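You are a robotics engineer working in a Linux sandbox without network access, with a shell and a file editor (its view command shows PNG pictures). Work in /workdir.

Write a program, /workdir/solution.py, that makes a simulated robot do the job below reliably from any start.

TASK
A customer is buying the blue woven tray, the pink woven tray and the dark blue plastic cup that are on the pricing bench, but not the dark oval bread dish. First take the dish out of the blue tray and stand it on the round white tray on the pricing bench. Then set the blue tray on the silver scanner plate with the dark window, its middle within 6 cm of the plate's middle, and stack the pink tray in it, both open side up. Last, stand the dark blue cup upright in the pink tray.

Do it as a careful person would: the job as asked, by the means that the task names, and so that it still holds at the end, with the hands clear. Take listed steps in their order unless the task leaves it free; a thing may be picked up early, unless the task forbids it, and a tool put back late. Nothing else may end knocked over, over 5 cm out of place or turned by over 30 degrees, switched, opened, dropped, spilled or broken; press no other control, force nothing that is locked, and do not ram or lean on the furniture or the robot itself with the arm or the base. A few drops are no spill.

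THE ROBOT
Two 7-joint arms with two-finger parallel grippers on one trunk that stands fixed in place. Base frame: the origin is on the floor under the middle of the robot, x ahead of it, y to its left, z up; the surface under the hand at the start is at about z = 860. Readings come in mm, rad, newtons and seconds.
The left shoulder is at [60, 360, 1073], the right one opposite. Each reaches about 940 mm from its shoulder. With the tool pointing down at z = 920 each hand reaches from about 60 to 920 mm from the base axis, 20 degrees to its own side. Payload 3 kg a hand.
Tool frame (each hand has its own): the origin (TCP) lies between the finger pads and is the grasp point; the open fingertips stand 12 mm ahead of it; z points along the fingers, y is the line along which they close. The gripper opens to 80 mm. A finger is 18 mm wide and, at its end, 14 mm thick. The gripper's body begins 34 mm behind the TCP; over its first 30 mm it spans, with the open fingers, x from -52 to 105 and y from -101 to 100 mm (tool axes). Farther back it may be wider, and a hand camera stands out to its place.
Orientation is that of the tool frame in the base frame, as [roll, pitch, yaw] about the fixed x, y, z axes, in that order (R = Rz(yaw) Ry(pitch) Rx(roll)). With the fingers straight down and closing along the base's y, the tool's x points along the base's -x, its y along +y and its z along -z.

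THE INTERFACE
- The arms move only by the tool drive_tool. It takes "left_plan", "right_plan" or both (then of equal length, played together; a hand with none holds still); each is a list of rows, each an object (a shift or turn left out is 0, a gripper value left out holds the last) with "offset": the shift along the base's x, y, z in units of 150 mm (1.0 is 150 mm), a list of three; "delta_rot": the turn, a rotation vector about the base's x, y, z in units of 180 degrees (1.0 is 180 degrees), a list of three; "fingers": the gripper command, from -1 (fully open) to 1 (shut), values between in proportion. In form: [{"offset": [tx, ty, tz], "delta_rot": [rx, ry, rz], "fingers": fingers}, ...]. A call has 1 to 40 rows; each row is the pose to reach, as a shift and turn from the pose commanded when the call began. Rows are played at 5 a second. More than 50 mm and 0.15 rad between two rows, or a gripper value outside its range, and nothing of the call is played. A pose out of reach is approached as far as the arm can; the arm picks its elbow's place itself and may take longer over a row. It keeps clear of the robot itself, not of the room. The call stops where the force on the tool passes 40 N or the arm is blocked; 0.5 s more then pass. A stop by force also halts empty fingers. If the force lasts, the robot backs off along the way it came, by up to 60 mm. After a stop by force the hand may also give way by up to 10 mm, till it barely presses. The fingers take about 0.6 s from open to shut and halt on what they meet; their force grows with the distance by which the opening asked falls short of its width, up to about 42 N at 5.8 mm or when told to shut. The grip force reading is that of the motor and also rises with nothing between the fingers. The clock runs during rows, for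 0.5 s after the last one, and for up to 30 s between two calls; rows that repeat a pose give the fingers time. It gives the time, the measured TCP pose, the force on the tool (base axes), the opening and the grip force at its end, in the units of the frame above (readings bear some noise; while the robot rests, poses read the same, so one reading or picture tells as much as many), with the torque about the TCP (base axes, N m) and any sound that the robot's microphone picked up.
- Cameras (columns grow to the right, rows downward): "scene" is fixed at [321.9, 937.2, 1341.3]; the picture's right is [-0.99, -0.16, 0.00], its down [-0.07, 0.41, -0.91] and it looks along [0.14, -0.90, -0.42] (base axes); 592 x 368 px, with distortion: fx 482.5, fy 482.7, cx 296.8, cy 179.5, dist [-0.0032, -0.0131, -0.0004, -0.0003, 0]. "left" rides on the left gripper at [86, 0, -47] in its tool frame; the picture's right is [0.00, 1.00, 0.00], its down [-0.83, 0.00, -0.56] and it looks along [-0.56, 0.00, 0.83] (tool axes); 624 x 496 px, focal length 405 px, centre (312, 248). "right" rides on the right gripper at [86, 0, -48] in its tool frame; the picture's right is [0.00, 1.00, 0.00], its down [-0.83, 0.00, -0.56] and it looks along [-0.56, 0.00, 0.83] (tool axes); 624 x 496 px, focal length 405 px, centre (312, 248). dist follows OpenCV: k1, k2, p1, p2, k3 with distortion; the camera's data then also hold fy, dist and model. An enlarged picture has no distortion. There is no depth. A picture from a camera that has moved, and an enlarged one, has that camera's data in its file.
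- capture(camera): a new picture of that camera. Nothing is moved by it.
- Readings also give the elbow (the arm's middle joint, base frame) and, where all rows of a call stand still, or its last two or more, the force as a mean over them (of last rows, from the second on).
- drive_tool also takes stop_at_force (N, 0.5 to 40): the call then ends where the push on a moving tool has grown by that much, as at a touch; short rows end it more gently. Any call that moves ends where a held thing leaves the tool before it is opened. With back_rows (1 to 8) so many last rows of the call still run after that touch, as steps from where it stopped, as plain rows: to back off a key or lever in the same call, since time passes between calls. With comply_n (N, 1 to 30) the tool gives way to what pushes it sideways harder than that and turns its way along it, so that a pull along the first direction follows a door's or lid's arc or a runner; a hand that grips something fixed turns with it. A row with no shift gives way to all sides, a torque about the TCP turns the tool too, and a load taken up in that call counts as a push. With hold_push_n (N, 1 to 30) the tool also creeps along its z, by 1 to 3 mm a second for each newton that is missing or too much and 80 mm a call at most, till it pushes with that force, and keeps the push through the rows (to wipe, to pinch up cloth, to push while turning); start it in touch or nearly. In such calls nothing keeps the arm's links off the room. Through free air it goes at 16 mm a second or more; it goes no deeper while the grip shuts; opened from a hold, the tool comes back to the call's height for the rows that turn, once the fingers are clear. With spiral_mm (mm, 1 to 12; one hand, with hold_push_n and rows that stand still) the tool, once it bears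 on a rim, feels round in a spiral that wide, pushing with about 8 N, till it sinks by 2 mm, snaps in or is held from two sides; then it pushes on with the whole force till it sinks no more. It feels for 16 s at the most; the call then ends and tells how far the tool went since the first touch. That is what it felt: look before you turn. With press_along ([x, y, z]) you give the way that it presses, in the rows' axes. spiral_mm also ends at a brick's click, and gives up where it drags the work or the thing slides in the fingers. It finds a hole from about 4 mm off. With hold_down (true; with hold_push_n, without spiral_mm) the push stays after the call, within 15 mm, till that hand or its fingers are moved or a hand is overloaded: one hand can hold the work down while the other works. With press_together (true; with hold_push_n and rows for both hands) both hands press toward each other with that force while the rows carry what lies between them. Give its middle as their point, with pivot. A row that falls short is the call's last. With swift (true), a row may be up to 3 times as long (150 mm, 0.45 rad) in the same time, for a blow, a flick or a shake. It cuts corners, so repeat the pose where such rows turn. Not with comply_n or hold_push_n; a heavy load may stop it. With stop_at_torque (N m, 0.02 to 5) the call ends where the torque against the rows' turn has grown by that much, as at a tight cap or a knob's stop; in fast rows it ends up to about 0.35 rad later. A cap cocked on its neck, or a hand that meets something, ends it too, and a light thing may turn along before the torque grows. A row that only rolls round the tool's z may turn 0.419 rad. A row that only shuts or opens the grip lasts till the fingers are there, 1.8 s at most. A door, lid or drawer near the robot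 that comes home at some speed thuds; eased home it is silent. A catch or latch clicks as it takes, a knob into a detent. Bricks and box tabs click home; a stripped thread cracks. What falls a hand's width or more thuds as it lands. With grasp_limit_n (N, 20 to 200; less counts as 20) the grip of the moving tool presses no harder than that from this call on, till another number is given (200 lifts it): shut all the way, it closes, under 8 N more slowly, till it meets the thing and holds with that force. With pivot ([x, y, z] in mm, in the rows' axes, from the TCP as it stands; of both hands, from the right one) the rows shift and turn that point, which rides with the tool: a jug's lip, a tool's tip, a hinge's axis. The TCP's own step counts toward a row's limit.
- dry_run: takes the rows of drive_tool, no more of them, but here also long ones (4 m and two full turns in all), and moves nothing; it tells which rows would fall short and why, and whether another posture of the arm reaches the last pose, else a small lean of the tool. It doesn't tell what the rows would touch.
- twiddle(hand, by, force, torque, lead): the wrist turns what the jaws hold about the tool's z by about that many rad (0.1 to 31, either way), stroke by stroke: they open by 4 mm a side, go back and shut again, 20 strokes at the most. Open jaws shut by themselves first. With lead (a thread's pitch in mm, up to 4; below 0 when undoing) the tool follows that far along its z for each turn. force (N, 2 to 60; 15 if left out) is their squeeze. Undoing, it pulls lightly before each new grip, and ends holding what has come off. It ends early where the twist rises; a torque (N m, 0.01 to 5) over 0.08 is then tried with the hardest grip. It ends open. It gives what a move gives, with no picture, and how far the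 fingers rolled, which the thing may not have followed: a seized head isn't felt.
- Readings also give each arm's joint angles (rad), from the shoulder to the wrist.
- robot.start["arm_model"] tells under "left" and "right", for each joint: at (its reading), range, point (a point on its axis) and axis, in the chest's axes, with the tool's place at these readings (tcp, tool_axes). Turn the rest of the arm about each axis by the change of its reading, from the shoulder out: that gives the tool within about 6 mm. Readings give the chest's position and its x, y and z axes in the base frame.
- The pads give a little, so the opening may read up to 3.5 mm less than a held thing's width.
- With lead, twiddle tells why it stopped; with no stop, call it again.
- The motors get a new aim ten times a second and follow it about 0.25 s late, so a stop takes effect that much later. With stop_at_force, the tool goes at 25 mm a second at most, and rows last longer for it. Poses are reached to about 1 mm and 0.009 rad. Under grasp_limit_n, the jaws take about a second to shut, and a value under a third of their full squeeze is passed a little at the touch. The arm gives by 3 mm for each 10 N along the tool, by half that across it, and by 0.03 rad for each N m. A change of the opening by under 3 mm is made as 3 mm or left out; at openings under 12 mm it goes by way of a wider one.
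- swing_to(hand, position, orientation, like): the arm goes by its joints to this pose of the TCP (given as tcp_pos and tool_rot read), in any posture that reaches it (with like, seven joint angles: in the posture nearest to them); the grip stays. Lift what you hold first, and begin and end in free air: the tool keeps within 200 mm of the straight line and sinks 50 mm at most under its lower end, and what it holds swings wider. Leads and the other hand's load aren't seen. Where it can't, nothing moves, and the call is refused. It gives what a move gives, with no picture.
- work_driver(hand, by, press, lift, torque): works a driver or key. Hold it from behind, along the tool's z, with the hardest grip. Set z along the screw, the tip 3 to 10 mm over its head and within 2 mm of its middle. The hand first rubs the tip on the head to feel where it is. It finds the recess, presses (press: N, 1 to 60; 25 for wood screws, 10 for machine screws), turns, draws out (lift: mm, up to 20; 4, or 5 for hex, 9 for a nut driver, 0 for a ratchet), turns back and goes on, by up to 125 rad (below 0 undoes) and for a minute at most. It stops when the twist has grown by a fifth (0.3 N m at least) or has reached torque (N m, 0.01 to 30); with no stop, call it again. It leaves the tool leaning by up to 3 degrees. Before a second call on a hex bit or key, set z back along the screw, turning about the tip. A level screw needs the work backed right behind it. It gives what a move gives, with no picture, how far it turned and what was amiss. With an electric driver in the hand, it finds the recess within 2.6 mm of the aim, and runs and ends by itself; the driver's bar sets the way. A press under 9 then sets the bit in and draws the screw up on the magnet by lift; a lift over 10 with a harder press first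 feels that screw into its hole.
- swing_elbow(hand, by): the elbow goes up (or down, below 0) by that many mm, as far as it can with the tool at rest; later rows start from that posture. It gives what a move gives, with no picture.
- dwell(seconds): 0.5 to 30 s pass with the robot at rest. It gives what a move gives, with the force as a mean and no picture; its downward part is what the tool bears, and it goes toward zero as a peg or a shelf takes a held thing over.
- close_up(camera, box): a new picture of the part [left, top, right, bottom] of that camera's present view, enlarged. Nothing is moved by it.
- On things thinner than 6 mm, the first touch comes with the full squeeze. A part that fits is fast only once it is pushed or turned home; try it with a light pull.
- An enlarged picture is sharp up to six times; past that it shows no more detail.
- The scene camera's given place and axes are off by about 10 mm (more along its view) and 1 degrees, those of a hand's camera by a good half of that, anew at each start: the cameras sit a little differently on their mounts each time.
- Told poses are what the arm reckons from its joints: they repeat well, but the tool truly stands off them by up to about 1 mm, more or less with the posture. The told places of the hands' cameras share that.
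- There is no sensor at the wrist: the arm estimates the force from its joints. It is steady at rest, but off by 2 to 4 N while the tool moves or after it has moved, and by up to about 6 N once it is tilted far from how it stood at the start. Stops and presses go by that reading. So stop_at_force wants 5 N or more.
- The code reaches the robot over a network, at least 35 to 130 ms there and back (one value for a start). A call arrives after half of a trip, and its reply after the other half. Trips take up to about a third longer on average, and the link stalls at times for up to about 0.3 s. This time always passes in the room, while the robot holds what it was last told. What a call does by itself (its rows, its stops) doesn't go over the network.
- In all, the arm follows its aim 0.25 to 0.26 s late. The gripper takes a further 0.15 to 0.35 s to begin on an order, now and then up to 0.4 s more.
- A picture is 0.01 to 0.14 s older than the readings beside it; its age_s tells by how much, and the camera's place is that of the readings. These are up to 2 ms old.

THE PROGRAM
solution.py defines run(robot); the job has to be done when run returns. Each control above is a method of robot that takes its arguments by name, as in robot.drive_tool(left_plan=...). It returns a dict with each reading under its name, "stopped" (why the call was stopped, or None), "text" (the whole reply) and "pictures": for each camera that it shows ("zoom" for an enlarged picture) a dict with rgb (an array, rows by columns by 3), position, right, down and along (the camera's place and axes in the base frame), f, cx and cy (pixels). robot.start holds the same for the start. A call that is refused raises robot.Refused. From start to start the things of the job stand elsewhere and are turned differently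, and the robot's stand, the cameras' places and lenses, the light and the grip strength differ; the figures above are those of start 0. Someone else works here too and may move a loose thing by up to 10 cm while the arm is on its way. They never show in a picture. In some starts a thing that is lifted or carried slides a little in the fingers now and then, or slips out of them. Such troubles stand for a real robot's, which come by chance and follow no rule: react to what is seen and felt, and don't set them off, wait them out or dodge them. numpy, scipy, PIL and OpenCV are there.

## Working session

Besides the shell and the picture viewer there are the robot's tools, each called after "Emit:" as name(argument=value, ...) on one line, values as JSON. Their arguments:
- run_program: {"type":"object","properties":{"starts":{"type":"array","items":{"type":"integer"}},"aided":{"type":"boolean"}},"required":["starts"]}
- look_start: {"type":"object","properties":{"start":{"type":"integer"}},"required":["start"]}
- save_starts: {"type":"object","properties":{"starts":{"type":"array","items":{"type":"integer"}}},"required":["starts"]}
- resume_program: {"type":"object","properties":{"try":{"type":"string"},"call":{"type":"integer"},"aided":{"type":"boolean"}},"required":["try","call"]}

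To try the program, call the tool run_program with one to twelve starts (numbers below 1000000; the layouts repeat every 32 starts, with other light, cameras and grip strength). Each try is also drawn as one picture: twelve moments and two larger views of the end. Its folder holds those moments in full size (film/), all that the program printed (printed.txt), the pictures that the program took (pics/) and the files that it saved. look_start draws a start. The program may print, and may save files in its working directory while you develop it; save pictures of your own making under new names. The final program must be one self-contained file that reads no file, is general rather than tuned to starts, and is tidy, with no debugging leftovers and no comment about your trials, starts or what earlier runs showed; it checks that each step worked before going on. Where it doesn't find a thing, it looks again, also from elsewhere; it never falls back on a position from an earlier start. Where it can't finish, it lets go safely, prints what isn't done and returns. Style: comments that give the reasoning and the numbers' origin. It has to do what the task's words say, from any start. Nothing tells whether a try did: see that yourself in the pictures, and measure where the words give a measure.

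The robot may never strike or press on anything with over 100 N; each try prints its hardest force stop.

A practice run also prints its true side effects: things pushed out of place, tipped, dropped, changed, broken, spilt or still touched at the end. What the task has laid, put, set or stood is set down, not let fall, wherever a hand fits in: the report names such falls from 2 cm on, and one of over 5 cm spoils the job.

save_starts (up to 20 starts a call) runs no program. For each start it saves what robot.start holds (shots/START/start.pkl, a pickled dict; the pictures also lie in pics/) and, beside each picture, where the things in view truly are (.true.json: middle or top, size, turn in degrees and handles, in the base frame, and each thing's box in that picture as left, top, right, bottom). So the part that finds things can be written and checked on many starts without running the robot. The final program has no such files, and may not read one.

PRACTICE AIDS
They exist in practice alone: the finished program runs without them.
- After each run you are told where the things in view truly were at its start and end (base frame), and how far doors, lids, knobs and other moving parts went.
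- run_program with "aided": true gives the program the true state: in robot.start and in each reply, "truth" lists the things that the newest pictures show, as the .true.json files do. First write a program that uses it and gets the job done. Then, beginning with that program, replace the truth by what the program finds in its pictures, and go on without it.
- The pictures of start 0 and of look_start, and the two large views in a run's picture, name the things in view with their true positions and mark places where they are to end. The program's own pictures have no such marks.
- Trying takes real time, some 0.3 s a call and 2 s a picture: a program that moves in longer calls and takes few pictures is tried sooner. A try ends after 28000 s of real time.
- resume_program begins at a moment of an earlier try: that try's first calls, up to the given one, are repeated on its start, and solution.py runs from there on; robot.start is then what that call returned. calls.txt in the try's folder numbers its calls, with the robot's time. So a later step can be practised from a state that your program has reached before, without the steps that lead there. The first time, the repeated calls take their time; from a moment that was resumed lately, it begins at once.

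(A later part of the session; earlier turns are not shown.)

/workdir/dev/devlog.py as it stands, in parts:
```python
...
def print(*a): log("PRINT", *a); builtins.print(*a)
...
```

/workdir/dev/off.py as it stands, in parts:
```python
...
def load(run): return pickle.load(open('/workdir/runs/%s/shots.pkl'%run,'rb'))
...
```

Emit:
run_program(starts=[1,2,3,5,6,7,8,9], aided=true)

```text
start 1: the program ran to its end; ended at 180 s after 104 calls; force stops 0; side effects: none; picture: runs/011_start1/film.png
truly, at the start (base frame, mm): bread dish middle [500.0, -460.0, 898.0], turned 0.0 degrees; round tray middle [410.0, -152.0, 876.0], turned -89.0 degrees; woven tray middle [500.0, -460.0, 891.0], turned -90.0 degrees; scanner plate top [660.0, -150.0, 862.0], turned -90.0 degrees; woven tray middle [576.0, 424.0, 891.0], turned 81.0 degrees; plastic cup middle [246.0, 136.0, 910.0], turned -23.0 degrees; barcode scanner trigger middle [906.0, 25.0, 985.0], turned to -0.0 degrees (shut 0.0, open 12.0); barcode scanner middle [940.0, 25.0, 956.0], turned -90.0 degrees; lid middle [955.0, 200.0, 1027.0], turned -80.0 degrees; glass storage jar middle [955.0, 200.0, 942.0], turned -80.0 degrees
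truly, at the end (base frame, mm): bread dish middle [388.0, -151.0, 897.0], turned 90.0 degrees; round tray middle [410.0, -152.0, 876.0], turned -89.0 degrees; woven tray middle [704.0, -150.0, 894.0], turned -173.0 degrees; scanner plate top [660.0, -150.0, 862.0], turned -90.0 degrees; woven tray middle [703.0, -150.0, 899.0], turned 7.0 degrees; plastic cup middle [703.0, -149.0, 922.0], turned -17.0 degrees; new tray top [703.0, -151.0, 872.0], turned 7.0 degrees
truly, parts that move: barcode scanner trigger turns from 0 (shut) to 12 (open) degrees: -0 at the start, -0 to -0 on the way, -0 at the end; price checker switch turns from -12 (shut) to 12 (open) degrees: 12 at the start, 12 to 12 on the way, 12 at the end; clear key slides from 0 (shut) to 3 (open) mm: -0 at the start, -0 to -0 on the way, -0 at the end; print key slides from 0 (shut) to 3 (open) mm: -0 at the start, -0 to -0 on the way, -0 at the end; printer lid turns from 0 (shut) to 95 (open) degrees: -0 at the start, -0 to -0 on the way, -0 at the end; top label chest drawer slides from 0 (shut) to 655 (open) mm: 0 at the start, 0 to 0 on the way, 0 at the end; second label chest drawer slides from 0 (shut) to 655 (open) mm: 0 at the start, 0 to 0 on the way, 0 at the end; third label chest drawer slides from 0 (shut) to 655 (open) mm: 0 at the start, 0 to 0 on the way, 0 at the end
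All done.

start 2: the program ran to its end; ended at 186 s after 113 calls; force stops 0; side effects: none; picture: runs/011_start2/film.png
truly, at the start (base frame, mm): bread dish middle [550.0, -410.0, 898.0], turned 0.0 degrees; round tray middle [400.0, -100.0, 876.0], turned -90.0 degrees; woven tray middle [550.0, -410.0, 891.0], turned -90.0 degrees; scanner plate top [710.0, -100.0, 862.0], turned -90.0 degrees; woven tray middle [537.0, 293.0, 891.0], turned -2.0 degrees; plastic cup middle [306.0, 238.0, 910.0], turned 132.0 degrees; new tray top [537.0, 293.0, 864.0], turned -2.0 degrees; promotion sticker middle [592.0, -595.0, 861.0], turned -94.0 degrees; print key middle [863.0, -428.0, 949.0], slid to -0.0 (shut 0.0, open 3.0); backing card middle [590.0, -630.0, 860.0], turned -94.0 degrees; barcode scanner trigger middle [956.0, 75.0, 985.0], turned to -0.0 degrees (shut 0.0, open 12.0); promotion sticker middle [588.0, -665.0, 861.0], turned -94.0 degrees
truly, at the end (base frame, mm): bread dish middle [383.0, -99.0, 897.0], turned 89.0 degrees; round tray middle [400.0, -100.0, 876.0], turned -90.0 degrees; woven tray middle [724.0, -116.0, 894.0], turned -165.0 degrees; scanner plate top [710.0, -100.0, 862.0], turned -90.0 degrees; woven tray middle [725.0, -116.0, 898.0], turned -165.0 degrees; plastic cup middle [722.0, -117.0, 921.0], turned 176.0 degrees; new tray top [725.0, -116.0, 871.0], turned -165.0 degrees
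truly, parts that move: print key slides from 0 (shut) to 3 (open) mm: -0 at the start, -0 to -0 on the way, -0 at the end; barcode scanner trigger turns from 0 (shut) to 12 (open) degrees: -0 at the start, -0 to -0 on the way, -0 at the end; price checker switch turns from -12 (shut) to 12 (open) degrees: 12 at the start, 12 to 12 on the way, 12 at the end; printer lid turns from 0 (shut) to 95 (open) degrees: -0 at the start, -0 to -0 on the way, -0 at the end; clear key slides from 0 (shut) to 3 (open) mm: -0 at the start, -0 to -0 on the way, -0 at the end; top label chest drawer slides from 0 (shut) to 655 (open) mm: 0 at the start, 0 to 0 on the way, 0 at the end; second label chest drawer slides from 0 (shut) to 655 (open) mm: 0 at the start, 0 to 0 on the way, 0 at the end
Setback: the bread dish is no longer where it was.
All done.

start 3: the program ran to its end; ended at 175 s after 112 calls; force stops 0; side effects: none; picture: runs/011_start3/film.png
truly, at the start (base frame, mm): bread dish middle [600.0, -410.0, 898.0], turned 0.0 degrees; round tray middle [417.0, -83.0, 876.0], turned 70.0 degrees; woven tray middle [600.0, -410.0, 891.0], turned -90.0 degrees; scanner plate top [760.0, -100.0, 862.0], turned -90.0 degrees; woven tray middle [632.0, 378.0, 891.0], turned 12.0 degrees; plastic cup middle [375.0, 209.0, 910.0], turned -43.0 degrees; new tray top [632.0, 378.0, 864.0], turned 12.0 degrees; barcode scanner trigger middle [1006.0, 75.0, 985.0], turned to -0.0 degrees (shut 0.0, open 12.0); print key middle [913.0, -428.0, 949.0], slid to -0.0 (shut 0.0, open 3.0); barcode scanner middle [1040.0, 75.0, 956.0], turned -90.0 degrees; lid middle [1055.0, 250.0, 1027.0], turned -80.0 degrees
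truly, at the end (base frame, mm): bread dish middle [412.0, -82.0, 897.0], turned 90.0 degrees; round tray middle [417.0, -83.0, 876.0], turned 70.0 degrees; woven tray middle [747.0, -97.0, 894.0], turned 0.0 degrees; scanner plate top [760.0, -100.0, 862.0], turned -90.0 degrees; woven tray middle [747.0, -97.0, 898.0], turned 0.0 degrees; plastic cup middle [722.0, -97.0, 921.0], turned -46.0 degrees; new tray top [747.0, -97.0, 871.0], turned 0.0 degrees
truly, parts that move: barcode scanner trigger turns from 0 (shut) to 12 (open) degrees: -0 at the start, -0 to -0 on the way, -0 at the end; print key slides from 0 (shut) to 3 (open) mm: -0 at the start, -0 to -0 on the way, -0 at the end; price checker switch turns from -12 (shut) to 12 (open) degrees: 12 at the start, 12 to 12 on the way, 12 at the end; printer lid turns from 0 (shut) to 95 (open) degrees: -0 at the start, -0 to -0 on the way, -0 at the end; clear key slides from 0 (shut) to 3 (open) mm: -0 at the start, -0 to -0 on the way, -0 at the end; left stock cupboard door turns from 0 (shut) to 108 (open) degrees: 0 at the start, 0 to 0 on the way, 0 at the end; top label chest drawer slides from 0 (shut) to 655 (open) mm: 0 at the start, 0 to 0 on the way, 0 at the end; second label chest drawer slides from 0 (shut) to 655 (open) mm: 0 at the start, 0 to 0 on the way, 0 at the end
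Setback: the dark blue cup is no longer where it was.
All done.

start 5: the program ran to its end; ended at 209 s after 144 calls; force stops 0; side effects: none; picture: runs/011_start5/film.png
truly, at the start (base frame, mm): bread dish middle [600.0, -460.0, 898.0], turned 0.0 degrees; round tray middle [484.0, -126.0, 876.0], turned -99.0 degrees; woven tray middle [600.0, -460.0, 891.0], turned -90.0 degrees; scanner plate top [760.0, -150.0, 862.0], turned -90.0 degrees; woven tray middle [568.0, 360.0, 891.0], turned 1.0 degrees; plastic cup middle [364.0, 243.0, 910.0], turned -53.0 degrees; new tray top [568.0, 360.0, 864.0], turned 1.0 degrees; barcode scanner trigger middle [1006.0, 25.0, 985.0], turned to -0.0 degrees (shut 0.0, open 12.0); lid middle [1055.0, 200.0, 1027.0], turned -80.0 degrees; barcode scanner middle [1040.0, 25.0, 956.0], turned -90.0 degrees; glass storage jar middle [1055.0, 200.0, 942.0], turned -80.0 degrees
truly, at the end (base frame, mm): bread dish middle [462.0, -123.0, 897.0], turned 90.0 degrees; round tray middle [484.0, -126.0, 876.0], turned -99.0 degrees; woven tray middle [792.0, -149.0, 894.0], turned -180.0 degrees; scanner plate top [760.0, -150.0, 862.0], turned -90.0 degrees; woven tray middle [792.0, -149.0, 898.0], turned -180.0 degrees; plastic cup middle [741.0, -60.0, 921.0], turned -52.0 degrees; new tray top [792.0, -149.0, 871.0], turned -180.0 degrees
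truly, parts that move: barcode scanner trigger turns from 0 (shut) to 12 (open) degrees: -0 at the start, -0 to -0 on the way, -0 at the end; print key slides from 0 (shut) to 3 (open) mm: -0 at the start, -0 to -0 on the way, -0 at the end; printer lid turns from 0 (shut) to 95 (open) degrees: -0 at the start, -0 to -0 on the way, -0 at the end; price checker switch turns from -12 (shut) to 12 (open) degrees: 12 at the start, 12 to 12 on the way, 12 at the end; clear key slides from 0 (shut) to 3 (open) mm: -0 at the start, -0 to -0 on the way, -0 at the end; top label chest drawer slides from 0 (shut) to 655 (open) mm: 0 at the start, 0 to 0 on the way, 0 at the end; second label chest drawer slides from 0 (shut) to 655 (open) mm: 0 at the start, 0 to 0 on the way, 0 at the end
Setback: the pink tray slipped out of the fingers.
All done.

start 6: the program ran to its end; ended at 271 s after 164 calls; force stops 0; side effects: cup tipped; cup was dropped, not set down; plastic cup was let fall 9 cm into its place; picture: runs/011_start6/film.png
truly, at the start (base frame, mm): bread dish middle [550.0, -410.0, 898.0], turned 0.0 degrees; round tray middle [425.0, -107.0, 876.0], turned -12.0 degrees; woven tray middle [550.0, -410.0, 891.0], turned -90.0 degrees; scanner plate top [710.0, -100.0, 862.0], turned -90.0 degrees; woven tray middle [616.0, 252.0, 891.0], turned -72.0 degrees; plastic cup middle [313.0, 206.0, 910.0], turned -155.0 degrees; new tray top [616.0, 252.0, 864.0], turned -72.0 degrees; print key middle [863.0, -428.0, 949.0], slid to -0.0 (shut 0.0, open 3.0); ticket printer middle [915.0, -390.0, 902.0], turned -90.0 degrees; printer lid middle [966.0, -390.0, 958.0], turned to -0.0 degrees (shut 0.0, open 95.0); barcode scanner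 trigger middle [956.0, 75.0, 985.0], turned to -0.0 degrees (shut 0.0, open 12.0); label roll middle [954.0, -390.0, 910.0], turned -90.0 degrees; delivery docket middle [750.0, -630.0, 860.0], turned -86.0 degrees; barcode scanner middle [990.0, 75.0, 956.0], turned -90.0 degrees
truly, at the end (base frame, mm): bread dish middle [403.0, -106.0, 897.0], turned 90.0 degrees; round tray middle [425.0, -107.0, 876.0], turned -12.0 degrees; woven tray middle [725.0, -100.0, 894.0], turned -165.0 degrees; scanner plate top [710.0, -100.0, 862.0], turned -90.0 degrees; woven tray middle [725.0, -100.0, 899.0], turned 15.0 degrees; plastic cup middle [751.0, -16.0, 904.0], turned 180.0 degrees; new tray top [725.0, -100.0, 872.0], turned 15.0 degrees
truly, parts that move: print key slides from 0 (shut) to 3 (open) mm: -0 at the start, -0 to -0 on the way, -0 at the end; printer lid turns from 0 (shut) to 95 (open) degrees: -0 at the start, -0 to -0 on the way, -0 at the end; barcode scanner trigger turns from 0 (shut) to 12 (open) degrees: -0 at the start, -0 to -0 on the way, -0 at the end; price checker switch turns from -12 (shut) to 12 (open) degrees: 12 at the start, 12 to 12 on the way, 12 at the end; clear key slides from 0 (shut) to 3 (open) mm: -0 at the start, -0 to -0 on the way, -0 at the end; top label chest drawer slides from 0 (shut) to 655 (open) mm: 0 at the start, 0 to 0 on the way, 0 at the end
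Setback: x.
Setback: the dark blue cup is not to be seen.
Setback: the dark blue cup is not to be seen.
Setback: the dark blue cup is not to be seen.
Setback: the dark blue cup is not to be seen.
Setback: no clear grip on the dark blue cup is in reach.
Setback: no clear grip on the dark blue cup is in reach.
Not done: stand the cup in the pink tray.

start 7: the program ran to its end; ended at 184 s after 106 calls; force stops 0; side effects: none; picture: runs/011_start7/film.png
truly, at the start (base frame, mm): bread dish middle [600.0, -410.0, 898.0], turned 0.0 degrees; round tray middle [501.0, -95.0, 876.0], turned 94.0 degrees; woven tray middle [600.0, -410.0, 891.0], turned -90.0 degrees; scanner plate top [760.0, -100.0, 862.0], turned -90.0 degrees; woven tray middle [745.0, 325.0, 891.0], turned 93.0 degrees; plastic cup middle [403.0, 217.0, 910.0], turned 40.0 degrees; new tray top [745.0, 325.0, 864.0], turned 93.0 degrees; promotion sticker middle [642.0, -595.0, 861.0], turned -94.0 degrees; backing card middle [640.0, -630.0, 860.0], turned -94.0 degrees; barcode scanner trigger middle [1006.0, 75.0, 985.0], turned to -0.0 degrees (shut 0.0, open 12.0)
truly, at the end (base frame, mm): bread dish middle [479.0, -94.0, 897.0], turned 90.0 degrees; round tray middle [501.0, -95.0, 876.0], turned 94.0 degrees; woven tray middle [806.0, -100.0, 894.0], turned -173.0 degrees; scanner plate top [760.0, -100.0, 862.0], turned -90.0 degrees; woven tray middle [806.0, -100.0, 898.0], turned -173.0 degrees; plastic cup middle [803.0, -97.0, 921.0], turned 47.0 degrees; new tray top [806.0, -100.0, 871.0], turned -173.0 degrees
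truly, parts that move: barcode scanner trigger turns from 0 (shut) to 12 (open) degrees: -0 at the start, -0 to -0 on the way, -0 at the end; price checker switch turns from -12 (shut) to 12 (open) degrees: 12 at the start, 12 to 12 on the way, 12 at the end; print key slides from 0 (shut) to 3 (open) mm: -0 at the start, -0 to -0 on the way, -0 at the end; printer lid turns from 0 (shut) to 95 (open) degrees: -0 at the start, -0 to -0 on the way, -0 at the end; clear key slides from 0 (shut) to 3 (open) mm: -0 at the start, -0 to -0 on the way, -0 at the end
All done.

start 8: the program ran to its end; ended at 213 s after 133 calls; force stops 0; side effects: none; picture: runs/011_start8/film.png
truly, at the start (base frame, mm): bread dish middle [550.0, -410.0, 898.0], turned 0.0 degrees; round tray middle [400.0, -100.0, 876.0], turned -90.0 degrees; woven tray middle [550.0, -410.0, 891.0], turned -90.0 degrees; scanner plate top [710.0, -100.0, 862.0], turned -90.0 degrees; woven tray middle [585.0, 401.0, 891.0], turned -99.0 degrees; plastic cup middle [351.0, 141.0, 910.0], turned -56.0 degrees; new tray top [585.0, 401.0, 864.0], turned -99.0 degrees; barcode scanner trigger middle [956.0, 75.0, 985.0], turned to -0.0 degrees (shut 0.0, open 12.0)
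truly, at the end (base frame, mm): bread dish middle [383.0, -97.0, 897.0], turned 90.0 degrees; round tray middle [400.0, -100.0, 876.0], turned -90.0 degrees; woven tray middle [724.0, -95.0, 894.0], turned 1.0 degrees; scanner plate top [710.0, -100.0, 862.0], turned -90.0 degrees; woven tray middle [725.0, -95.0, 899.0], turned -179.0 degrees; plastic cup middle [724.0, -94.0, 922.0], turned -54.0 degrees; new tray top [725.0, -95.0, 872.0], turned -179.0 degrees
truly, parts that move: barcode scanner trigger turns from 0 (shut) to 12 (open) degrees: -0 at the start, -0 to -0 on the way, -0 at the end; price checker switch turns from -12 (shut) to 12 (open) degrees: 12 at the start, 12 to 12 on the way, 12 at the end; clear key slides from 0 (shut) to 3 (open) mm: -0 at the start, -0 to -0 on the way, -0 at the end; print key slides from 0 (shut) to 3 (open) mm: -0 at the start, -0 to -0 on the way, -0 at the end; printer lid turns from 0 (shut) to 95 (open) degrees: -0 at the start, -0 to -0 on the way, -0 at the end; top label chest drawer slides from 0 (shut) to 655 (open) mm: 0 at the start, 0 to 0 on the way, 0 at the end; second label chest drawer slides from 0 (shut) to 655 (open) mm: 0 at the start, 0 to 0 on the way, 0 at the end; left stock cupboard door turns from 0 (shut) to 108 (open) degrees: 0 at the start, 0 to 0 on the way, 0 at the end
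Setback: the fingers missed the dark blue cup.
All done.

start 9: the program ran to its end; ended at 169 s after 103 calls; force stops 0; side effects: none; picture: runs/011_start9/film.png
truly, at the start (base frame, mm): bread dish middle [600.0, -410.0, 898.0], turned 0.0 degrees; round tray middle [490.0, 0.0, 876.0], turned 80.0 degrees; woven tray middle [600.0, -410.0, 891.0], turned -90.0 degrees; scanner plate top [760.0, -100.0, 862.0], turned -90.0 degrees; woven tray middle [637.0, 388.0, 891.0], turned -6.0 degrees; plastic cup middle [383.0, 305.0, 910.0], turned 22.0 degrees; new tray top [637.0, 388.0, 864.0], turned -6.0 degrees; print key middle [913.0, -428.0, 949.0], slid to -0.0 (shut 0.0, open 3.0)
truly, at the end (base frame, mm): bread dish middle [468.0, 2.0, 897.0], turned 90.0 degrees; round tray middle [490.0, 0.0, 876.0], turned 80.0 degrees; woven tray middle [792.0, -98.0, 893.0], turned 0.0 degrees; scanner plate top [760.0, -100.0, 862.0], turned -90.0 degrees; woven tray middle [792.0, -98.0, 898.0], turned 0.0 degrees; plastic cup middle [767.0, -53.0, 921.0], turned 20.0 degrees; new tray top [792.0, -98.0, 871.0], turned 0.0 degrees
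truly, parts that move: print key slides from 0 (shut) to 3 (open) mm: -0 at the start, -0 to -0 on the way, -0 at the end; barcode scanner trigger turns from 0 (shut) to 12 (open) degrees: -0 at the start, -0 to -0 on the way, -0 at the end; price checker switch turns from -12 (shut) to 12 (open) degrees: 12 at the start, 12 to 12 on the way, 12 at the end; clear key slides from 0 (shut) to 3 (open) mm: -0 at the start, -0 to -0 on the way, -0 at the end; printer lid turns from 0 (shut) to 95 (open) degrees: -0 at the start, -0 to -0 on the way, -0 at the end; top label chest drawer slides from 0 (shut) to 655 (open) mm: 0 at the start, 0 to 0 on the way, 0 at the end; second label chest drawer slides from 0 (shut) to 655 (open) mm: 0 at the start, 0 to 0 on the way, 0 at the end
All done.
```

```bash
cd /workdir/runs; ls 011_start6; cat 011_start6/out.txt | sed -n '/PLAN cup/,$p' | cut -c1-260 | head -70
```

```text
calls.txt
film
film.png
out.txt
pics
printed.txt
shots.pkl
solution.py
PLAN cup left c1.4 pick (307.1 239.7 945.0 y-170.0 t174.5) goal (724.3 -99.8 872.0 y14.5 t0.0) put (710.0 -68.6 955.0 y-155.5 t174.5) (False,)
  #84 t148.9 l n9 [306.0, 246.5, 1120.2] F [-0.5, 1.1, -0.5] op 80.0 0.1 
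  #85 t150.3 l n4 [306.2, 246.6, 1014.8] F [-0.8, 0.9, -0.3] op 43.9 0.0 
 see#87 round 424,-107,860 y0 t0 [0.74 1.00] | pink 724,-101,868 y105 t0 [1.00 1.00] | dish 402,-106,863 y90 t0 [1.00 0.75] | cup 313,206,860 y0 t0 [0.97 0.99]
    true 
  #88 t154.9 l n5 [306.8, 240.7, 944.9] F [-0.6, -0.5, 0.6] op 43.9 0.1 
  #89 t156.8 l n3 [306.9, 240.7, 945.0] F [-0.6, -0.6, 1.0] op 4.6 21.1 
  #90 t158.2 l n4 [306.9, 240.2, 974.9] F [-0.5, 0.6, -0.3] op 4.6 20.4 
 grip cup d [ 0.2 -1.   0.6] [-0.3 -0.6  0.1] centre [312.7 207.3 940.3] y0.3 t0.6
 see#92 round 425,-107,860 y-0 t0 [0.74 0.99] | pink 724,-101,868 y105 t0 [1.00 1.00] | dish 402,-106,863 y90 t0 [1.00 0.75]
    true cup 313,207,890 y-155 t0
  #93 t165.4 l n31 [661.6, -33.3, 1033.1] F [-1.2, 0.4, -0.2] op 4.6 21.1  left hand out of reach, approached as far as the arm can: row 27 (row 27: joint 1 at its end (1 is at the shoulder); short by 4.0 mm and 0.0 rad)
 grip cup d [ 0.1 -0.1 -0.2] [ 0.2  0.1 -0. ] centre [674.8 -63.5 998. ] y13.1 t0.3
 see#95 round 425,-107,860 y-0 t0 [0.74 0.99] | pink 724,-101,868 y105 t0 [0.74 1.00] | dish 402,-106,863 y90 t0 [1.00 0.72]
    true cup 675,-64,946 y-142 t1 | cup 675,-64,947 y-142 t1
  #96 t167.5 l n6 [662.8, -34.1, 1034.3] F [-0.8, 0.0, -0.9] op 4.6 20.7  left hand out of reach, approached as far as the arm can: row 2 (row 2: joint 1 at its end (1 is at the shoulder); short by 14.0 mm and 0.0 rad)
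 grip cup d [ 0.1 -0.1  0.2] [-0.2 -0.   0. ] centre [676.4 -64.6 999.9] y13.0 t0.6
 see#98 round 425,-107,860 y-0 t0 [0.74 0.99] | pink 724,-101,868 y105 t0 [0.75 1.00] | dish 402,-106,863 y90 t0 [1.00 0.72]
    true cup 676,-65,948 y-142 t1
  #99 t169.6 l n6 [662.8, -34.1, 1034.1] F [-0.8, -0.1, -1.0] op 4.6 20.8  left hand out of reach, approached as far as the arm can: row 2 (row 2: joint 1 at its end (1 is at the shoulder); short by 16.0 mm and 0.017 rad)
 grip cup d [0.1 0.1 0.1] [ 0.1 -0.1  0. ] centre [676.4 -64.6 999.7] y13.0 t0.4
 see#101 round 425,-107,860 y-0 t0 [0.74 0.99] | pink 724,-101,868 y105 t0 [0.74 1.00] | dish 402,-106,863 y90 t0 [1.00 0.72]
    true 
  #102 t171.7 l n6 [663.4, -33.4, 1033.5] F [-0.5, 0.6, -0.6] op 4.6 21.2  left hand out of reach, approached as far as the arm can: row 2 (row 2: joint 1 at its end (1 is at the shoulder); short by 15.0 mm and 0.0 rad)
 grip cup d [ 0.1 -0.4  0.1] [ 0.   0.1 -0. ] centre [676.6 -63.4 999. ] y13.0 t0.2
 see#104 round 424,-107,860 y-0 t0 [0.74 0.99] | pink 724,-101,868 y105 t0 [0.74 1.00] | dish 402,-106,863 y90 t0 [1.00 0.71]
    true cup 676,-64,948 y-142 t0
  #105 t173.9 l n6 [663.1, -33.7, 1033.3] F [-0.3, 0.1, 0.3] op 4.6 20.6  left hand out of reach, approached as far as the arm can: row 2 (row 2: joint 1 at its end (1 is at the shoulder); short by 15.0 mm and 0.0 rad)
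PRINT Setback: x.
  #106 t175.6 l n3 [663.1, -33.6, 1033.3] F [-0.4, 0.3, 0.6] op 43.6 0.1 
  #107 t176.6 l n5 [663.7, -29.2, 1056.7] F [-0.1, -0.4, -0.1] op 43.6 0.0  left hand out of reach, approached as far as the arm can: row 2 (row 2: joint 1 at its end (1 is at the shoulder); short by 23.0 mm and 0.0 rad)
 see#110 round 425,-107,860 y-0 t0 [0.72 0.97] | pink 724,-100,868 y105 t0 [0.76 0.94] | dish 403,-106,863 y90 t0 [1.00 0.74] | cup LOST
    true cup 751,-16,862 y180 t86
 see#113 round 425,-107,860 y0 t0 [0.78 0.96] | pink 724,-100,868 y105 t0 [0.99 0.96] | dish 403,-106,863 y90 t0 [1.00 0.75] | cup LOST
    true 
 see#113 round 425,-107,860 y0 t0 [0.78 0.96] | pink 724,-100,868 y105 t0 [0.99 0.96] | dish 403,-106,863 y90 t0 [1.00 0.75] | cup LOST
 see#116 round 425,-107,860 y0 t0 [0.78 0.92] | pink 724,-100,868 y105 t0 [0.99 0.94] | dish 403,-106,863 y90 t0 [1.00 0.72] | cup LOST
    true 
 see#116 round 425,-107,860 y0 t0 [0.78 0.92] | pink 724,-100,868 y105 t0 [0.99 0.94] | dish 403,-106,863 y90 t0 [1.00 0.72] | cup LOST
 see#119 round 425,-107,860 y0 t0 [0.78 0.90] | pink 724,-100,868 y105 t0 [0.99 0.95] | dish 403,-107,863 y90 t0 [1.00 0.70] | cup LOST
    true 
 see#119 round 425,-107,860 y0 t0 [0.78 0.90] | pink 724,-100,868 y105 t0 [0.99 0.95] | dish 403,-107,863 y90 t0 [1.00 0.70] | cup LOST
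PRINT Setback: the dark blue cup is not to be seen.
 see#122 round 425,-106,860 y0 t0 [0.70 1.00] | pink 724,-100,868 y105 t0 [0.76 1.00] | dish 403,-105,863 y90 t0 [1.00 0.79] | cup LOST
    true 
 see#122 round 425,-106,860 y0 t0 [0.70 1.00] | pink 724,-100,868 y105 t0 [0.76 1.00] | dish 403,-105,863 y90 t0 [1.00 0.79] | cup LOST
 see#125 round 425,-107,860 y0 t0 [0.77 0.98] | pink 724,-100,868 y105 t0 [0.99 1.00] | dish 403,-106,863 y90 t0 [1.00 0.77] | cup LOST
    true 
 see#125 round 425,-107,860 y0 t0 [0.77 0.98] | pink 724,-100,868 y105 t0 [0.99 1.00] | dish 403,-106,863 y90 t0 [1.00 0.77] | cup LOST
 see#128 round 425,-107,860 y0 t0 [0.77 0.94] | pink 724,-100,868 y105 t0 [0.99 0.96] | dish 403,-106,863 y90 t0 [1.00 0.76] | cup LOST
    true 
 see#128 round 425,-107,860 y0 t0 [0.77 0.94] | pink 724,-100,868 y105 t0 [0.99 0.96] | dish 403,-106,863 y90 t0 [1.00 0.76] | cup LOST
 see#131 round 425,-107,860 y0 t0 [0.78 0.91] | pink 724,-100,868 y105 t0 [0.99 0.95] | dish 403,-106,863 y90 t0 [1.00 0.72] | cup LOST
    true 
 see#131 round 425,-107,860 y0 t0 [0.78 0.91] | pink 724,-100,868 y105 t0 [0.99 0.95] | dish 403,-106,863 y90 t0 [1.00 0.72] | cup LOST
PRINT Setback: the dark blue cup is not to be seen.
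 see#134 round 425,-106,860 y0 t0 [0.71 1.00] | pink 724,-100,868 y105 t0 [0.75 0.99] | dish 403,-105,863 y90 t0 [1.00 0.78] | cup LOST
    true 
 see#134 round 425,-106,860 y0 t0 [0.71 1.00] | pink 724,-100,868 y105 t0 [0.75 0.99] | dish 403,-105,863 y90 t0 [1.00 0.78] | cup LOST
 see#137 round 425,-107,860 y0 t0 [0.78 0.98] | pink 724,-100,868 y105 t0 [1.00 0.99] | dish 403,-106,863 y90 t0 [1.00 0.76] | cup LOST
    true 
 see#137 round 425,-107,860 y0 t0 [0.78 0.98] | pink 724,-100,868 y105 t0 [1.00 0.99] | dish 403,-106,863 y90 t0 [1.00 0.76] | cup LOST
 see#140 round 425,-107,860 y0 t0 [0.78 0.94] | pink 724,-100,868 y105 t0 [1.00 0.96] | dish 403,-106,863 y90 t0 [1.00 0.73] | cup LOST
    true 
 see#140 round 425,-107,860 y0 t0 [0.78 0.94] | pink 724,-100,868 y105 t0 [1.00 0.96] | dish 403,-106,863 y90 t0 [1.00 0.73] | cup LOST
 see#143 round 425,-107,860 y0 t0 [0.78 0.92] | pink 724,-100,868 y105 t0 [1.00 0.96] | dish 403,-106,863 y90 t0 [1.00 0.71] | cup LOST
    true 
 see#143 round 425,-107,860 y0 t0 [0.78 0.92] | pink 724,-100,868 y105 t0 [1.00 0.96] | dish 403,-106,863 y90 t0 [1.00 0.71] | cup LOST
PRINT Setback: the dark blue cup is not to be seen.
 see#146 round 425,-106,860 y0 t0 [0.70 1.00] | pink 724,-100,868 y105 t0 [0.76 0.99] | dish 403,-105,863 y90 t0 [1.00 0.75] | cup LOST
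```

```bash
cd /workdir/runs; grep -n -B14 -A8 "slipped" 011_start5/out.txt | cut -c1-260; echo; grep -n -B12 -A8 "missed" 011_start8/out.txt | cut -c1-260
```

```text
50- see#61 round 484,-125,860 y-0 t0 [0.73 1.00] | blue 791,-149,862 y-90 t0 [0.74 1.00] | pink 568,361,860 y91 t0 [1.00 1.00] | dish 462,-122,863 y90 t0 [1.00 0.76] | cup 364,243,860 y0 t0 [1.00 1.00]
51-    true tray 791,-149,862 y-90 t0
52-PLAN pink left c0.6 pick (440.1 359.2 908.5 y90.7 t154.0) goal (790.8 -148.8 868.0 y90.1 t0.0) put (662.8 -149.1 943.5 y90.1 t160.0) (False,)
53-  #63 t107.3 l n14 [409.3, 359.1, 1119.8] F [-1.1, -0.5, 0.3] op 80.0 0.1 
54-  #64 t108.9 l n5 [409.4, 358.9, 971.1] F [-1.7, -0.7, 2.2] op 44.1 0.1 
55- see#66 round 484,-126,860 y-0 t0 [0.80 0.94] | blue 791,-149,862 y-90 t0 [1.00 1.00] | pink 569,360,860 y91 t0 [0.33 0.99] | dish 462,-122,863 y90 t0 [1.00 0.74]
56-    true 
57-  #67 t113.4 l n5 [440.7, 358.8, 908.6] F [-1.1, -1.2, 0.5] op 44.1 0.1 
58-  #68 t115.3 l n3 [440.5, 359.1, 909.3] F [-1.7, -1.2, 0.2] op 1.7 31.9 
59-  #69 t116.7 l n4 [440.5, 359.0, 938.0] F [-0.1, -0.6, -4.5] op 1.7 31.7 
60- grip pink d [ 1.   0.3 -0.4] [ 0.  -0.7 -0.5] centre [568.3 359.4 919.1] y90.5 t0.8
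61- see#71 round 484,-125,860 y-0 t0 [0.64 1.00] | blue 791,-149,862 y-90 t0 [1.00 1.00] | dish 465,-143,871 y91 t10 [1.00 0.85]
62-    true tray 567,360,883 y91 t1
63-  #72 t120.0 l n32 [490.3, 244.6, 994.0] F [-1.8, 1.0, 0.3] op 0.0 22.1 stopped in row 10 (left hand): the held thing left the tool; the commanded pose is now the measured one
64:PRINT Setback: the pink tray slipped out of the fingers.
65-  #73 t121.6 l n3 [490.3, 244.6, 994.0] F [-1.6, 1.1, 0.0] op 44.1 0.1 
66-  #74 t123.6 l n7 [459.6, 245.3, 1119.9] F [-0.6, -1.2, -1.0] op 44.1 0.0 
67- see#77 round 484,-125,860 y-0 t0 [0.73 1.00] | blue 791,-149,862 y-90 t0 [0.73 1.00] | pink 609,284,860 y96 t0 [0.96 1.00] | dish 462,-123,863 y90 t0 [1.00 0.77] | cup 364,243,860 y0 t0 [1.00 1.00]
68-    true tray 609,283,860 y96 t0
69-  #78 dry left hand would fall short: row 6, 7 (row 6: the arm is stretched; short by 25.0 mm and 0.122 rad; another posture of the arm reaches the last pose)
70-  #79 dry left hand would fall short: row 6, 7 (row 6: the arm is stretched; short by 15.0 mm and 0.07 rad; another posture of the arm reaches the last pose)
71-PLAN pink left c3.2 pick (739.1 267.1 908.5 y-84.2 t164.0) goal (790.8 -148.7 868.0 y-89.9 t0.0) put (662.7 -119.0 943.5 y90.1 t160.0) (False,)
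72-  #81 t133.0 l n14 [748.0, 268.8, 1129.6] F [-1.6, -1.0, 0.0] op 80.0 0.0  left hand out of reach, approached as far as the arm can: row 13 (row 13: the arm is stretched; short by 15.0 mm and 0.07 rad)

70-  #77 t129.4 l n3 [595.9, -98.8, 942.8] F [0.6, -1.6, 0.9] op 43.5 0.1 
71-  #78 t130.8 l n4 [562.9, -98.7, 1005.0] F [-0.1, -0.9, -0.1] op 43.5 0.0 
72-  #79 t132.2 l n4 [563.6, -99.4, 1120.8] F [0.4, -0.1, 1.4] op 43.5 0.1 
73- see#82 round 401,-99,860 y0 t0 [0.69 0.88] | pink 723,-94,868 y91 t0 [0.75 0.98] | dish 383,-100,862 y89 t5 [1.00 0.83] | cup 352,139,860 y0 t0 [1.00 0.88]
74-    true tray 724,-95,862 y91 t0 | tray 725,-95,866 y-89 t0
75-PLAN cup left c1.3 pick (346.1 172.6 945.0 y-170.0 t174.5) goal (723.2 -94.4 872.0 y0.6 t0.0) put (716.9 -60.7 955.0 y-169.4 t174.5) (False,)
76-  #84 t139.0 l n9 [345.0, 179.8, 1120.6] F [0.9, -2.4, 0.8] op 79.6 0.1 
77-  #85 t140.4 l n4 [344.5, 179.6, 1015.0] F [0.6, -0.2, 0.1] op 43.5 0.0 
78- see#87 round 400,-99,860 y0 t0 [0.78 0.94] | pink 724,-94,868 y91 t0 [1.00 0.98] | dish 383,-98,863 y90 t0 [1.00 0.68] | cup 351,141,860 y0 t0 [0.95 0.99]
79-    true 
80-  #88 t144.7 l n5 [344.7, 175.0, 945.6] F [0.6, -0.1, 1.3] op 43.5 0.0 
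81-  #89 t146.3 l n3 [344.8, 175.0, 945.6] F [0.7, -0.1, 1.3] op 0.0 26.0 
82:PRINT Setback: the fingers missed the dark blue cup.
83-  #90 t148.1 l n3 [344.8, 175.0, 945.6] F [0.7, -0.1, 1.2] op 43.5 0.1 
84-  #91 t150.4 l n9 [343.9, 181.5, 1119.8] F [0.1, -0.8, 0.6] op 43.5 0.0 
85- see#94 round 400,-98,860 y0 t0 [0.72 0.83] | pink 723,-94,868 y91 t0 [0.75 0.99] | dish 384,-97,863 y90 t0 [0.93 0.78] | cup 405,99,864 y-0 t1 [1.00 0.98]
86-    true cup 404,99,860 y-55 t0
87-PLAN cup left c1.3 pick (399.3 132.3 949.6 y-170.0 t175.1) goal (723.3 -94.0 872.0 y0.7 t0.0) put (716.9 -60.3 955.0 y-169.3 t174.5) (False,)
88-  #96 t156.9 l n9 [398.6, 138.3, 1120.2] F [0.4, -1.3, 0.3] op 79.6 0.1 
89-  #97 t158.3 l n4 [397.9, 138.2, 1019.5] F [0.6, -0.9, 1.5] op 43.5 0.1 
90- see#99 round 400,-98,860 y-0 t0 [0.78 0.98] | pink 724,-94,868 y91 t0 [1.00 0.99] | dish 383,-97,863 y90 t0 [0.88 0.69] | cup 404,99,860 y-0 t0 [1.00 0.92]
```

```bash
cd /workdir; ls; python3 - <<'E'
import pickle,glob
s=pickle.load(open(sorted(glob.glob('shots/*/start.pkl'))[0],'rb'))
import pprint
pprint.pprint(s['arm_model'],width=200,compact=True)
sh=pickle.load(open('runs/011_start6/shots.pkl','rb'))
for x in sh:
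    if 'read' in x and 80<x['n']<100 and x['cam']=='left': print(x['n'],x['read']['left_tcp_pos'],x['read']['left_joint angles'],x['read']['left_elbow'])
E
```

```text
__pycache__
dev
pics
runs
shots
solution.py
start0
summ.py
view
{'left': {'at': [0.21799, 0.04224, 0.08988, 1.90852, -0.00401, 1.19101, 0.30945],
          'axis': [[0.0, 0.0, -1.0], [0.2162, 0.9763, 0.0], [-0.0412, 0.0091, -0.9991], [0.3029, 0.953, -0.0038], [-0.8847, 0.2826, 0.3707], [0.3043, 0.9526, -0.0001], [0.0, 0.0001, 1.0]],
          'point': [[60.0, 360.0, 0.0], [60.0, 360.0, 0.0], [73.0, 357.1, 315.7], [151.6, 332.1, 312.2], [520.5, 214.6, 246.5], [520.5, 214.6, 246.5], [604.4, 187.8, 139.5]],
          'range': [[-2.86234, 2.86234], [-1.72788, 1.72788], [-2.86234, 2.86234], [0.10472, 3.03687], [-2.86234, 2.86234], [-0.57596, 3.12414], [-3.64774, 2.07694]],
          'slides': [False, False, False, False, False, False, False],
          'tcp': [604.4, 187.8, 39.5],
          'tool_axes': [[-1.0, -0.0002, 0.0], [-0.0002, 1.0, -0.0001], [0.0, -0.0001, -1.0]]},
 'right': {'at': [0.02932, -0.21939, 0.07749, 2.10591, 0.01728, 1.25542, 0.09931],
           'axis': [[0.0, 0.0, 1.0], [-0.0293, 0.9996, 0.0], [-0.2175, -0.0064, 0.976], [-0.1048, 0.9944, -0.0169], [0.9457, 0.0944, -0.311], [-0.0995, 0.995, -0.0004], [-0.0008, -0.0005, -1.0]],
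           'point': [[60.0, -360.0, 0.0], [60.0, -360.0, 0.0], [-8.7, -362.0, 308.4], [71.3, -353.3, 326.3], [459.8, -313.0, 285.3], [459.8, -313.0, 285.3], [547.3, -304.3, 178.2]],
           'range': [[-2.86234, 2.86234], [-1.72788, 1.72788], [-2.86234, 2.86234], [0.10472, 3.03687], [-2.86234, 2.86234], [-0.57596, 3.12414], [-3.64774, 2.07694]],
           'slides': [False, False, False, False, False, False, False],
           'tcp': [547.2, -304.4, 78.2],
           'tool_axes': [[-1.0, -0.0003, 0.0008], [-0.0003, 1.0, -0.0005], [-0.0008, -0.0005, -1.0]]}}
81 [461.6, 299.9, 1393.9] [0.97, 0.0, -0.852, 1.159, 0.059, 2.363, 0.152] [142.1, 349.9, 1389.2]
86 [306.2, 246.6, 1014.8] [0.764, -0.997, -0.424, 2.991, -0.321, 1.063, 0.843] [-78.1, 540.1, 1308.0]
91 [306.9, 240.2, 974.9] [1.187, -1.182, -0.937, 2.998, -0.862, 1.18, 1.234] [19.1, 639.0, 1237.9]
94 [661.6, -33.3, 1033.1] [2.859, -1.213, -1.59, 1.368, -1.216, 1.534, 1.492] [368.1, 364.1, 1182.0]
97 [662.8, -34.1, 1034.3] [2.855, -1.211, -1.59, 1.374, -1.22, 1.524, 1.494] [368.0, 365.1, 1182.9]
```

```bash
cd /workdir/runs; grep -n -B5 -A3 "no longer" 011_start2/out.txt 011_start3/out.txt -h | cut -c1-260; grep -h "reach\|dry" 011_start[1235789]/out.txt | cut -c1-250
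```

```text
28-PLAN dish right c0.0 pick (322.9 -95.6 940.3 y-91.4 t158.3) goal (382.6 -99.6 862.1 y90.0 t0.0) put (322.6 -99.7 919.1 y-90.0 t150.0) (False,)
29-  #41 t59.3 r n14 [298.0, -88.7, 1119.8] F [0.4, 1.3, -0.1] op 80.0 0.0 
30-  #42 t60.7 r n4 [297.6, -89.0, 1005.0] F [0.9, 0.9, 0.8] op 44.0 0.2 
31- see#44 round 401,-100,860 y0 t0 [0.68 1.00] | blue 552,-411,860 y0 t0 [0.46 1.00] | pink 537,293,860 y88 t0 [0.43 1.00] | dish 384,-99,862 y90 t0 [0.70 0.79] | cup 306,238,860 y-0 t0 [0.56 1.00]
32-    true 
33:PRINT Setback: the bread dish is no longer where it was.
34-  #45 t62.6 r n3 [297.5, -89.0, 1005.0] F [0.8, 0.9, 0.8] op 44.0 0.1 
35-  #46 t64.4 r n6 [272.4, -81.8, 1120.3] F [-0.4, 1.5, -2.7] op 44.0 0.0 
36- see#49 round 399,-100,860 y0 t0 [0.72 0.99] | blue 549,-411,860 y0 t0 [1.00 0.98] | pink 538,293,860 y88 t0 [0.98 1.00] | dish 382,-98,863 y89 t0 [1.00 0.76] | cup 307,237,860 y-0 t0 [1.00 0.99]
--
74-PLAN cup left c1.6 pick (368.0 242.4 945.0 y-170.0 t174.5) goal (720.5 -96.1 872.0 y0.4 t0.0) put (714.3 -62.3 955.0 y-169.6 t174.5) (False,)
75-  #83 t133.6 l n9 [367.2, 249.3, 1120.0] F [1.1, 0.3, 0.0] op 79.7 0.0 
76-  #84 t135.0 l n4 [366.8, 249.1, 1014.7] F [-0.4, 1.3, 1.1] op 43.7 0.0 
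77- see#86 round 416,-82,860 y-0 t0 [0.82 0.92] | pink 745,-96,868 y90 t0 [1.00 1.00] | dish 410,-81,863 y90 t0 [1.00 0.72] | cup 398,262,860 y-0 t0 [0.89 0.95]
78-    true cup 399,262,860 y-43 t0
79:PRINT Setback: the dark blue cup is no longer where it was.
80-  #87 t137.0 l n3 [367.0, 249.1, 1014.8] F [-0.3, 1.2, 1.0] op 43.7 0.0 
81-  #88 t138.7 l n6 [365.8, 255.7, 1120.4] F [0.6, 1.3, 0.5] op 43.7 0.1 
82- see#91 round 416,-82,860 y-0 t0 [0.72 1.00] | pink 745,-96,868 y90 t0 [0.73 1.00] | dish 411,-80,863 y90 t0 [1.00 0.82] | cup 398,262,860 y-0 t0 [1.00 1.00]
  #55 t90.6 r n3 [618.6, -98.1, 912.0] F [-2.7, -0.4, -1.0] op 43.6 0.0  right hand out of reach, approached as far as the arm can: row 1 (row 1: the arm can't take that pose from this posture; short by 0.0 mm and 0.052 rad
  #78 dry left hand would fall short: row 6, 7 (row 6: the arm is stretched; short by 25.0 mm and 0.122 rad; another posture of the arm reaches the last pose)
  #79 dry left hand would fall short: row 6, 7 (row 6: the arm is stretched; short by 15.0 mm and 0.07 rad; another posture of the arm reaches the last pose)
  #81 t133.0 l n14 [748.0, 268.8, 1129.6] F [-1.6, -1.0, 0.0] op 80.0 0.0  left hand out of reach, approached as far as the arm can: row 13 (row 13: the arm is stretched; short by 15.0 mm and 0.07 rad)
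  #81 t133.0 r n14 [558.5, -410.8, 1379.5] F [-0.5, 0.1, -0.9] op 80.0 0.0  left hand out of reach, approached as far as the arm can: row 13 (row 13: the arm is stretched; short by 15.0 mm and 0.07 rad)
  #102 dry right hand would fall short: row 16 (row 16: the arm would meet the other arm; short by 34.0 mm and 0.192 rad; another posture of the arm reaches the last pose)
  #103 dry right hand would fall short: row 11 (row 11: the arm would meet the other arm; short by 20.0 mm and 0.017 rad; another posture of the arm reaches the last pose)
  #104 dry right hand would fall short: row 15 (row 15: the arm would meet the other arm; short by 37.0 mm and 0.192 rad; another posture of the arm reaches the last pose)
  #105 dry right hand would fall short: row 11 (row 11: the arm would meet the other arm; short by 20.0 mm and 0.017 rad; another posture of the arm reaches the last pose)
  #106 dry right hand would fall short: row 11 (row 11: the arm would meet the other arm; short by 22.0 mm and 0.017 rad; another posture of the arm reaches the last pose)
  #107 dry right hand would fall short: row 13 (row 13: the arm would meet the other arm; short by 11.0 mm and 0.052 rad; another posture of the arm reaches the last pose)
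  #108 dry right hand would fall short: row 12, 13 (row 12: the arm would meet the other arm; short by 36.0 mm and 0.122 rad; another posture of the arm reaches the last pose)
  #109 dry right hand would fall short: row 11, 12, 13, 14, 15 (row 11: the arm would meet the other arm; short by 29.0 mm and 0.087 rad; another posture of the arm reaches the last
  #110 dry right hand would fall short: row 17 (row 17: the arm would meet the other arm; short by 33.0 mm and 0.192 rad; another posture of the arm reaches the last pose)
  #111 dry right hand would fall short: row 11 (row 11: the arm would meet the other arm; short by 23.0 mm and 0.017 rad; another posture of the arm reaches the last pose)
  #112 dry right hand would fall short: row 10, 11, 12, 13, 14, 15, 16, 17 (row 10: the arm would meet the other arm; short by 7.0 mm and 0.017 rad; another posture of the arm reach
  #113 dry right hand would fall short: row 11 (row 11: the arm would meet the other arm; short by 37.0 mm and 0.052 rad; another posture of the arm reaches the last pose)
  #114 dry right hand would fall short: row 11, 12, 13, 14, 15, 16, 17 (row 11: the arm would meet the other arm; short by 76.0 mm and 0.14 rad; another posture of the arm reaches t
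  #115 dry right hand would fall short: row 10, 11, 12, 13, 14, 15, 16, 17 (row 10: the arm would meet the other arm; short by 22.0 mm and 0.035 rad; another posture of the arm reac
  #116 dry right hand would fall short: row 18 (row 18: the arm would meet the other arm; short by 31.0 mm and 0.209 rad; another posture of the arm reaches the last pose)
  #117 dry right hand would fall short: row 10, 11, 12, 13, 14, 15, 16, 17 (row 10: the arm would meet the other arm; short by 21.0 mm and 0.017 rad; another posture of the arm reac
  #118 dry right hand would fall short: row 11 (row 11: the arm would meet the other arm; short by 43.0 mm and 0.087 rad; another posture of the arm reaches the last pose)
  #119 dry right hand would fall short: row 15, 16, 17, 18, 19, 20, 21 (row 15: the arm would meet the other arm; short by 23.0 mm and 0.14 rad; another posture of the arm reaches t
  #120 dry right hand would fall short: row 11, 12, 13, 14, 15, 16 (row 11: the arm would meet the other arm; short by 88.0 mm and 0.07 rad; another posture of the arm reaches the l
  #121 dry right hand would fall short: row 13, 14, 15, 16, 17, 18, 19 (row 13: the arm would meet the other arm; short by 51.0 mm and 0.209 rad; another posture of the arm reaches 
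  #122 dry right hand would fall short: row 11, 12, 13, 14, 15, 16 (row 11: the arm would meet the other arm; short by 88.0 mm and 0.07 rad; another posture of the arm reaches the l
  #123 dry right hand would fall short: row 14, 16, 17, 18, 19, 20, 21 (row 14: the arm would meet the other arm; short by 25.0 mm and 0.14 rad; another posture of the arm reaches t
  #56 t94.2 r n3 [663.2, -99.0, 911.1] F [-0.3, 2.1, 0.0] op 43.7 0.1  right hand out of reach, approached as far as the arm can: row 1 (row 1: the arm can't take that pose from this posture; short by 0.0 mm and 0.052 rad
```

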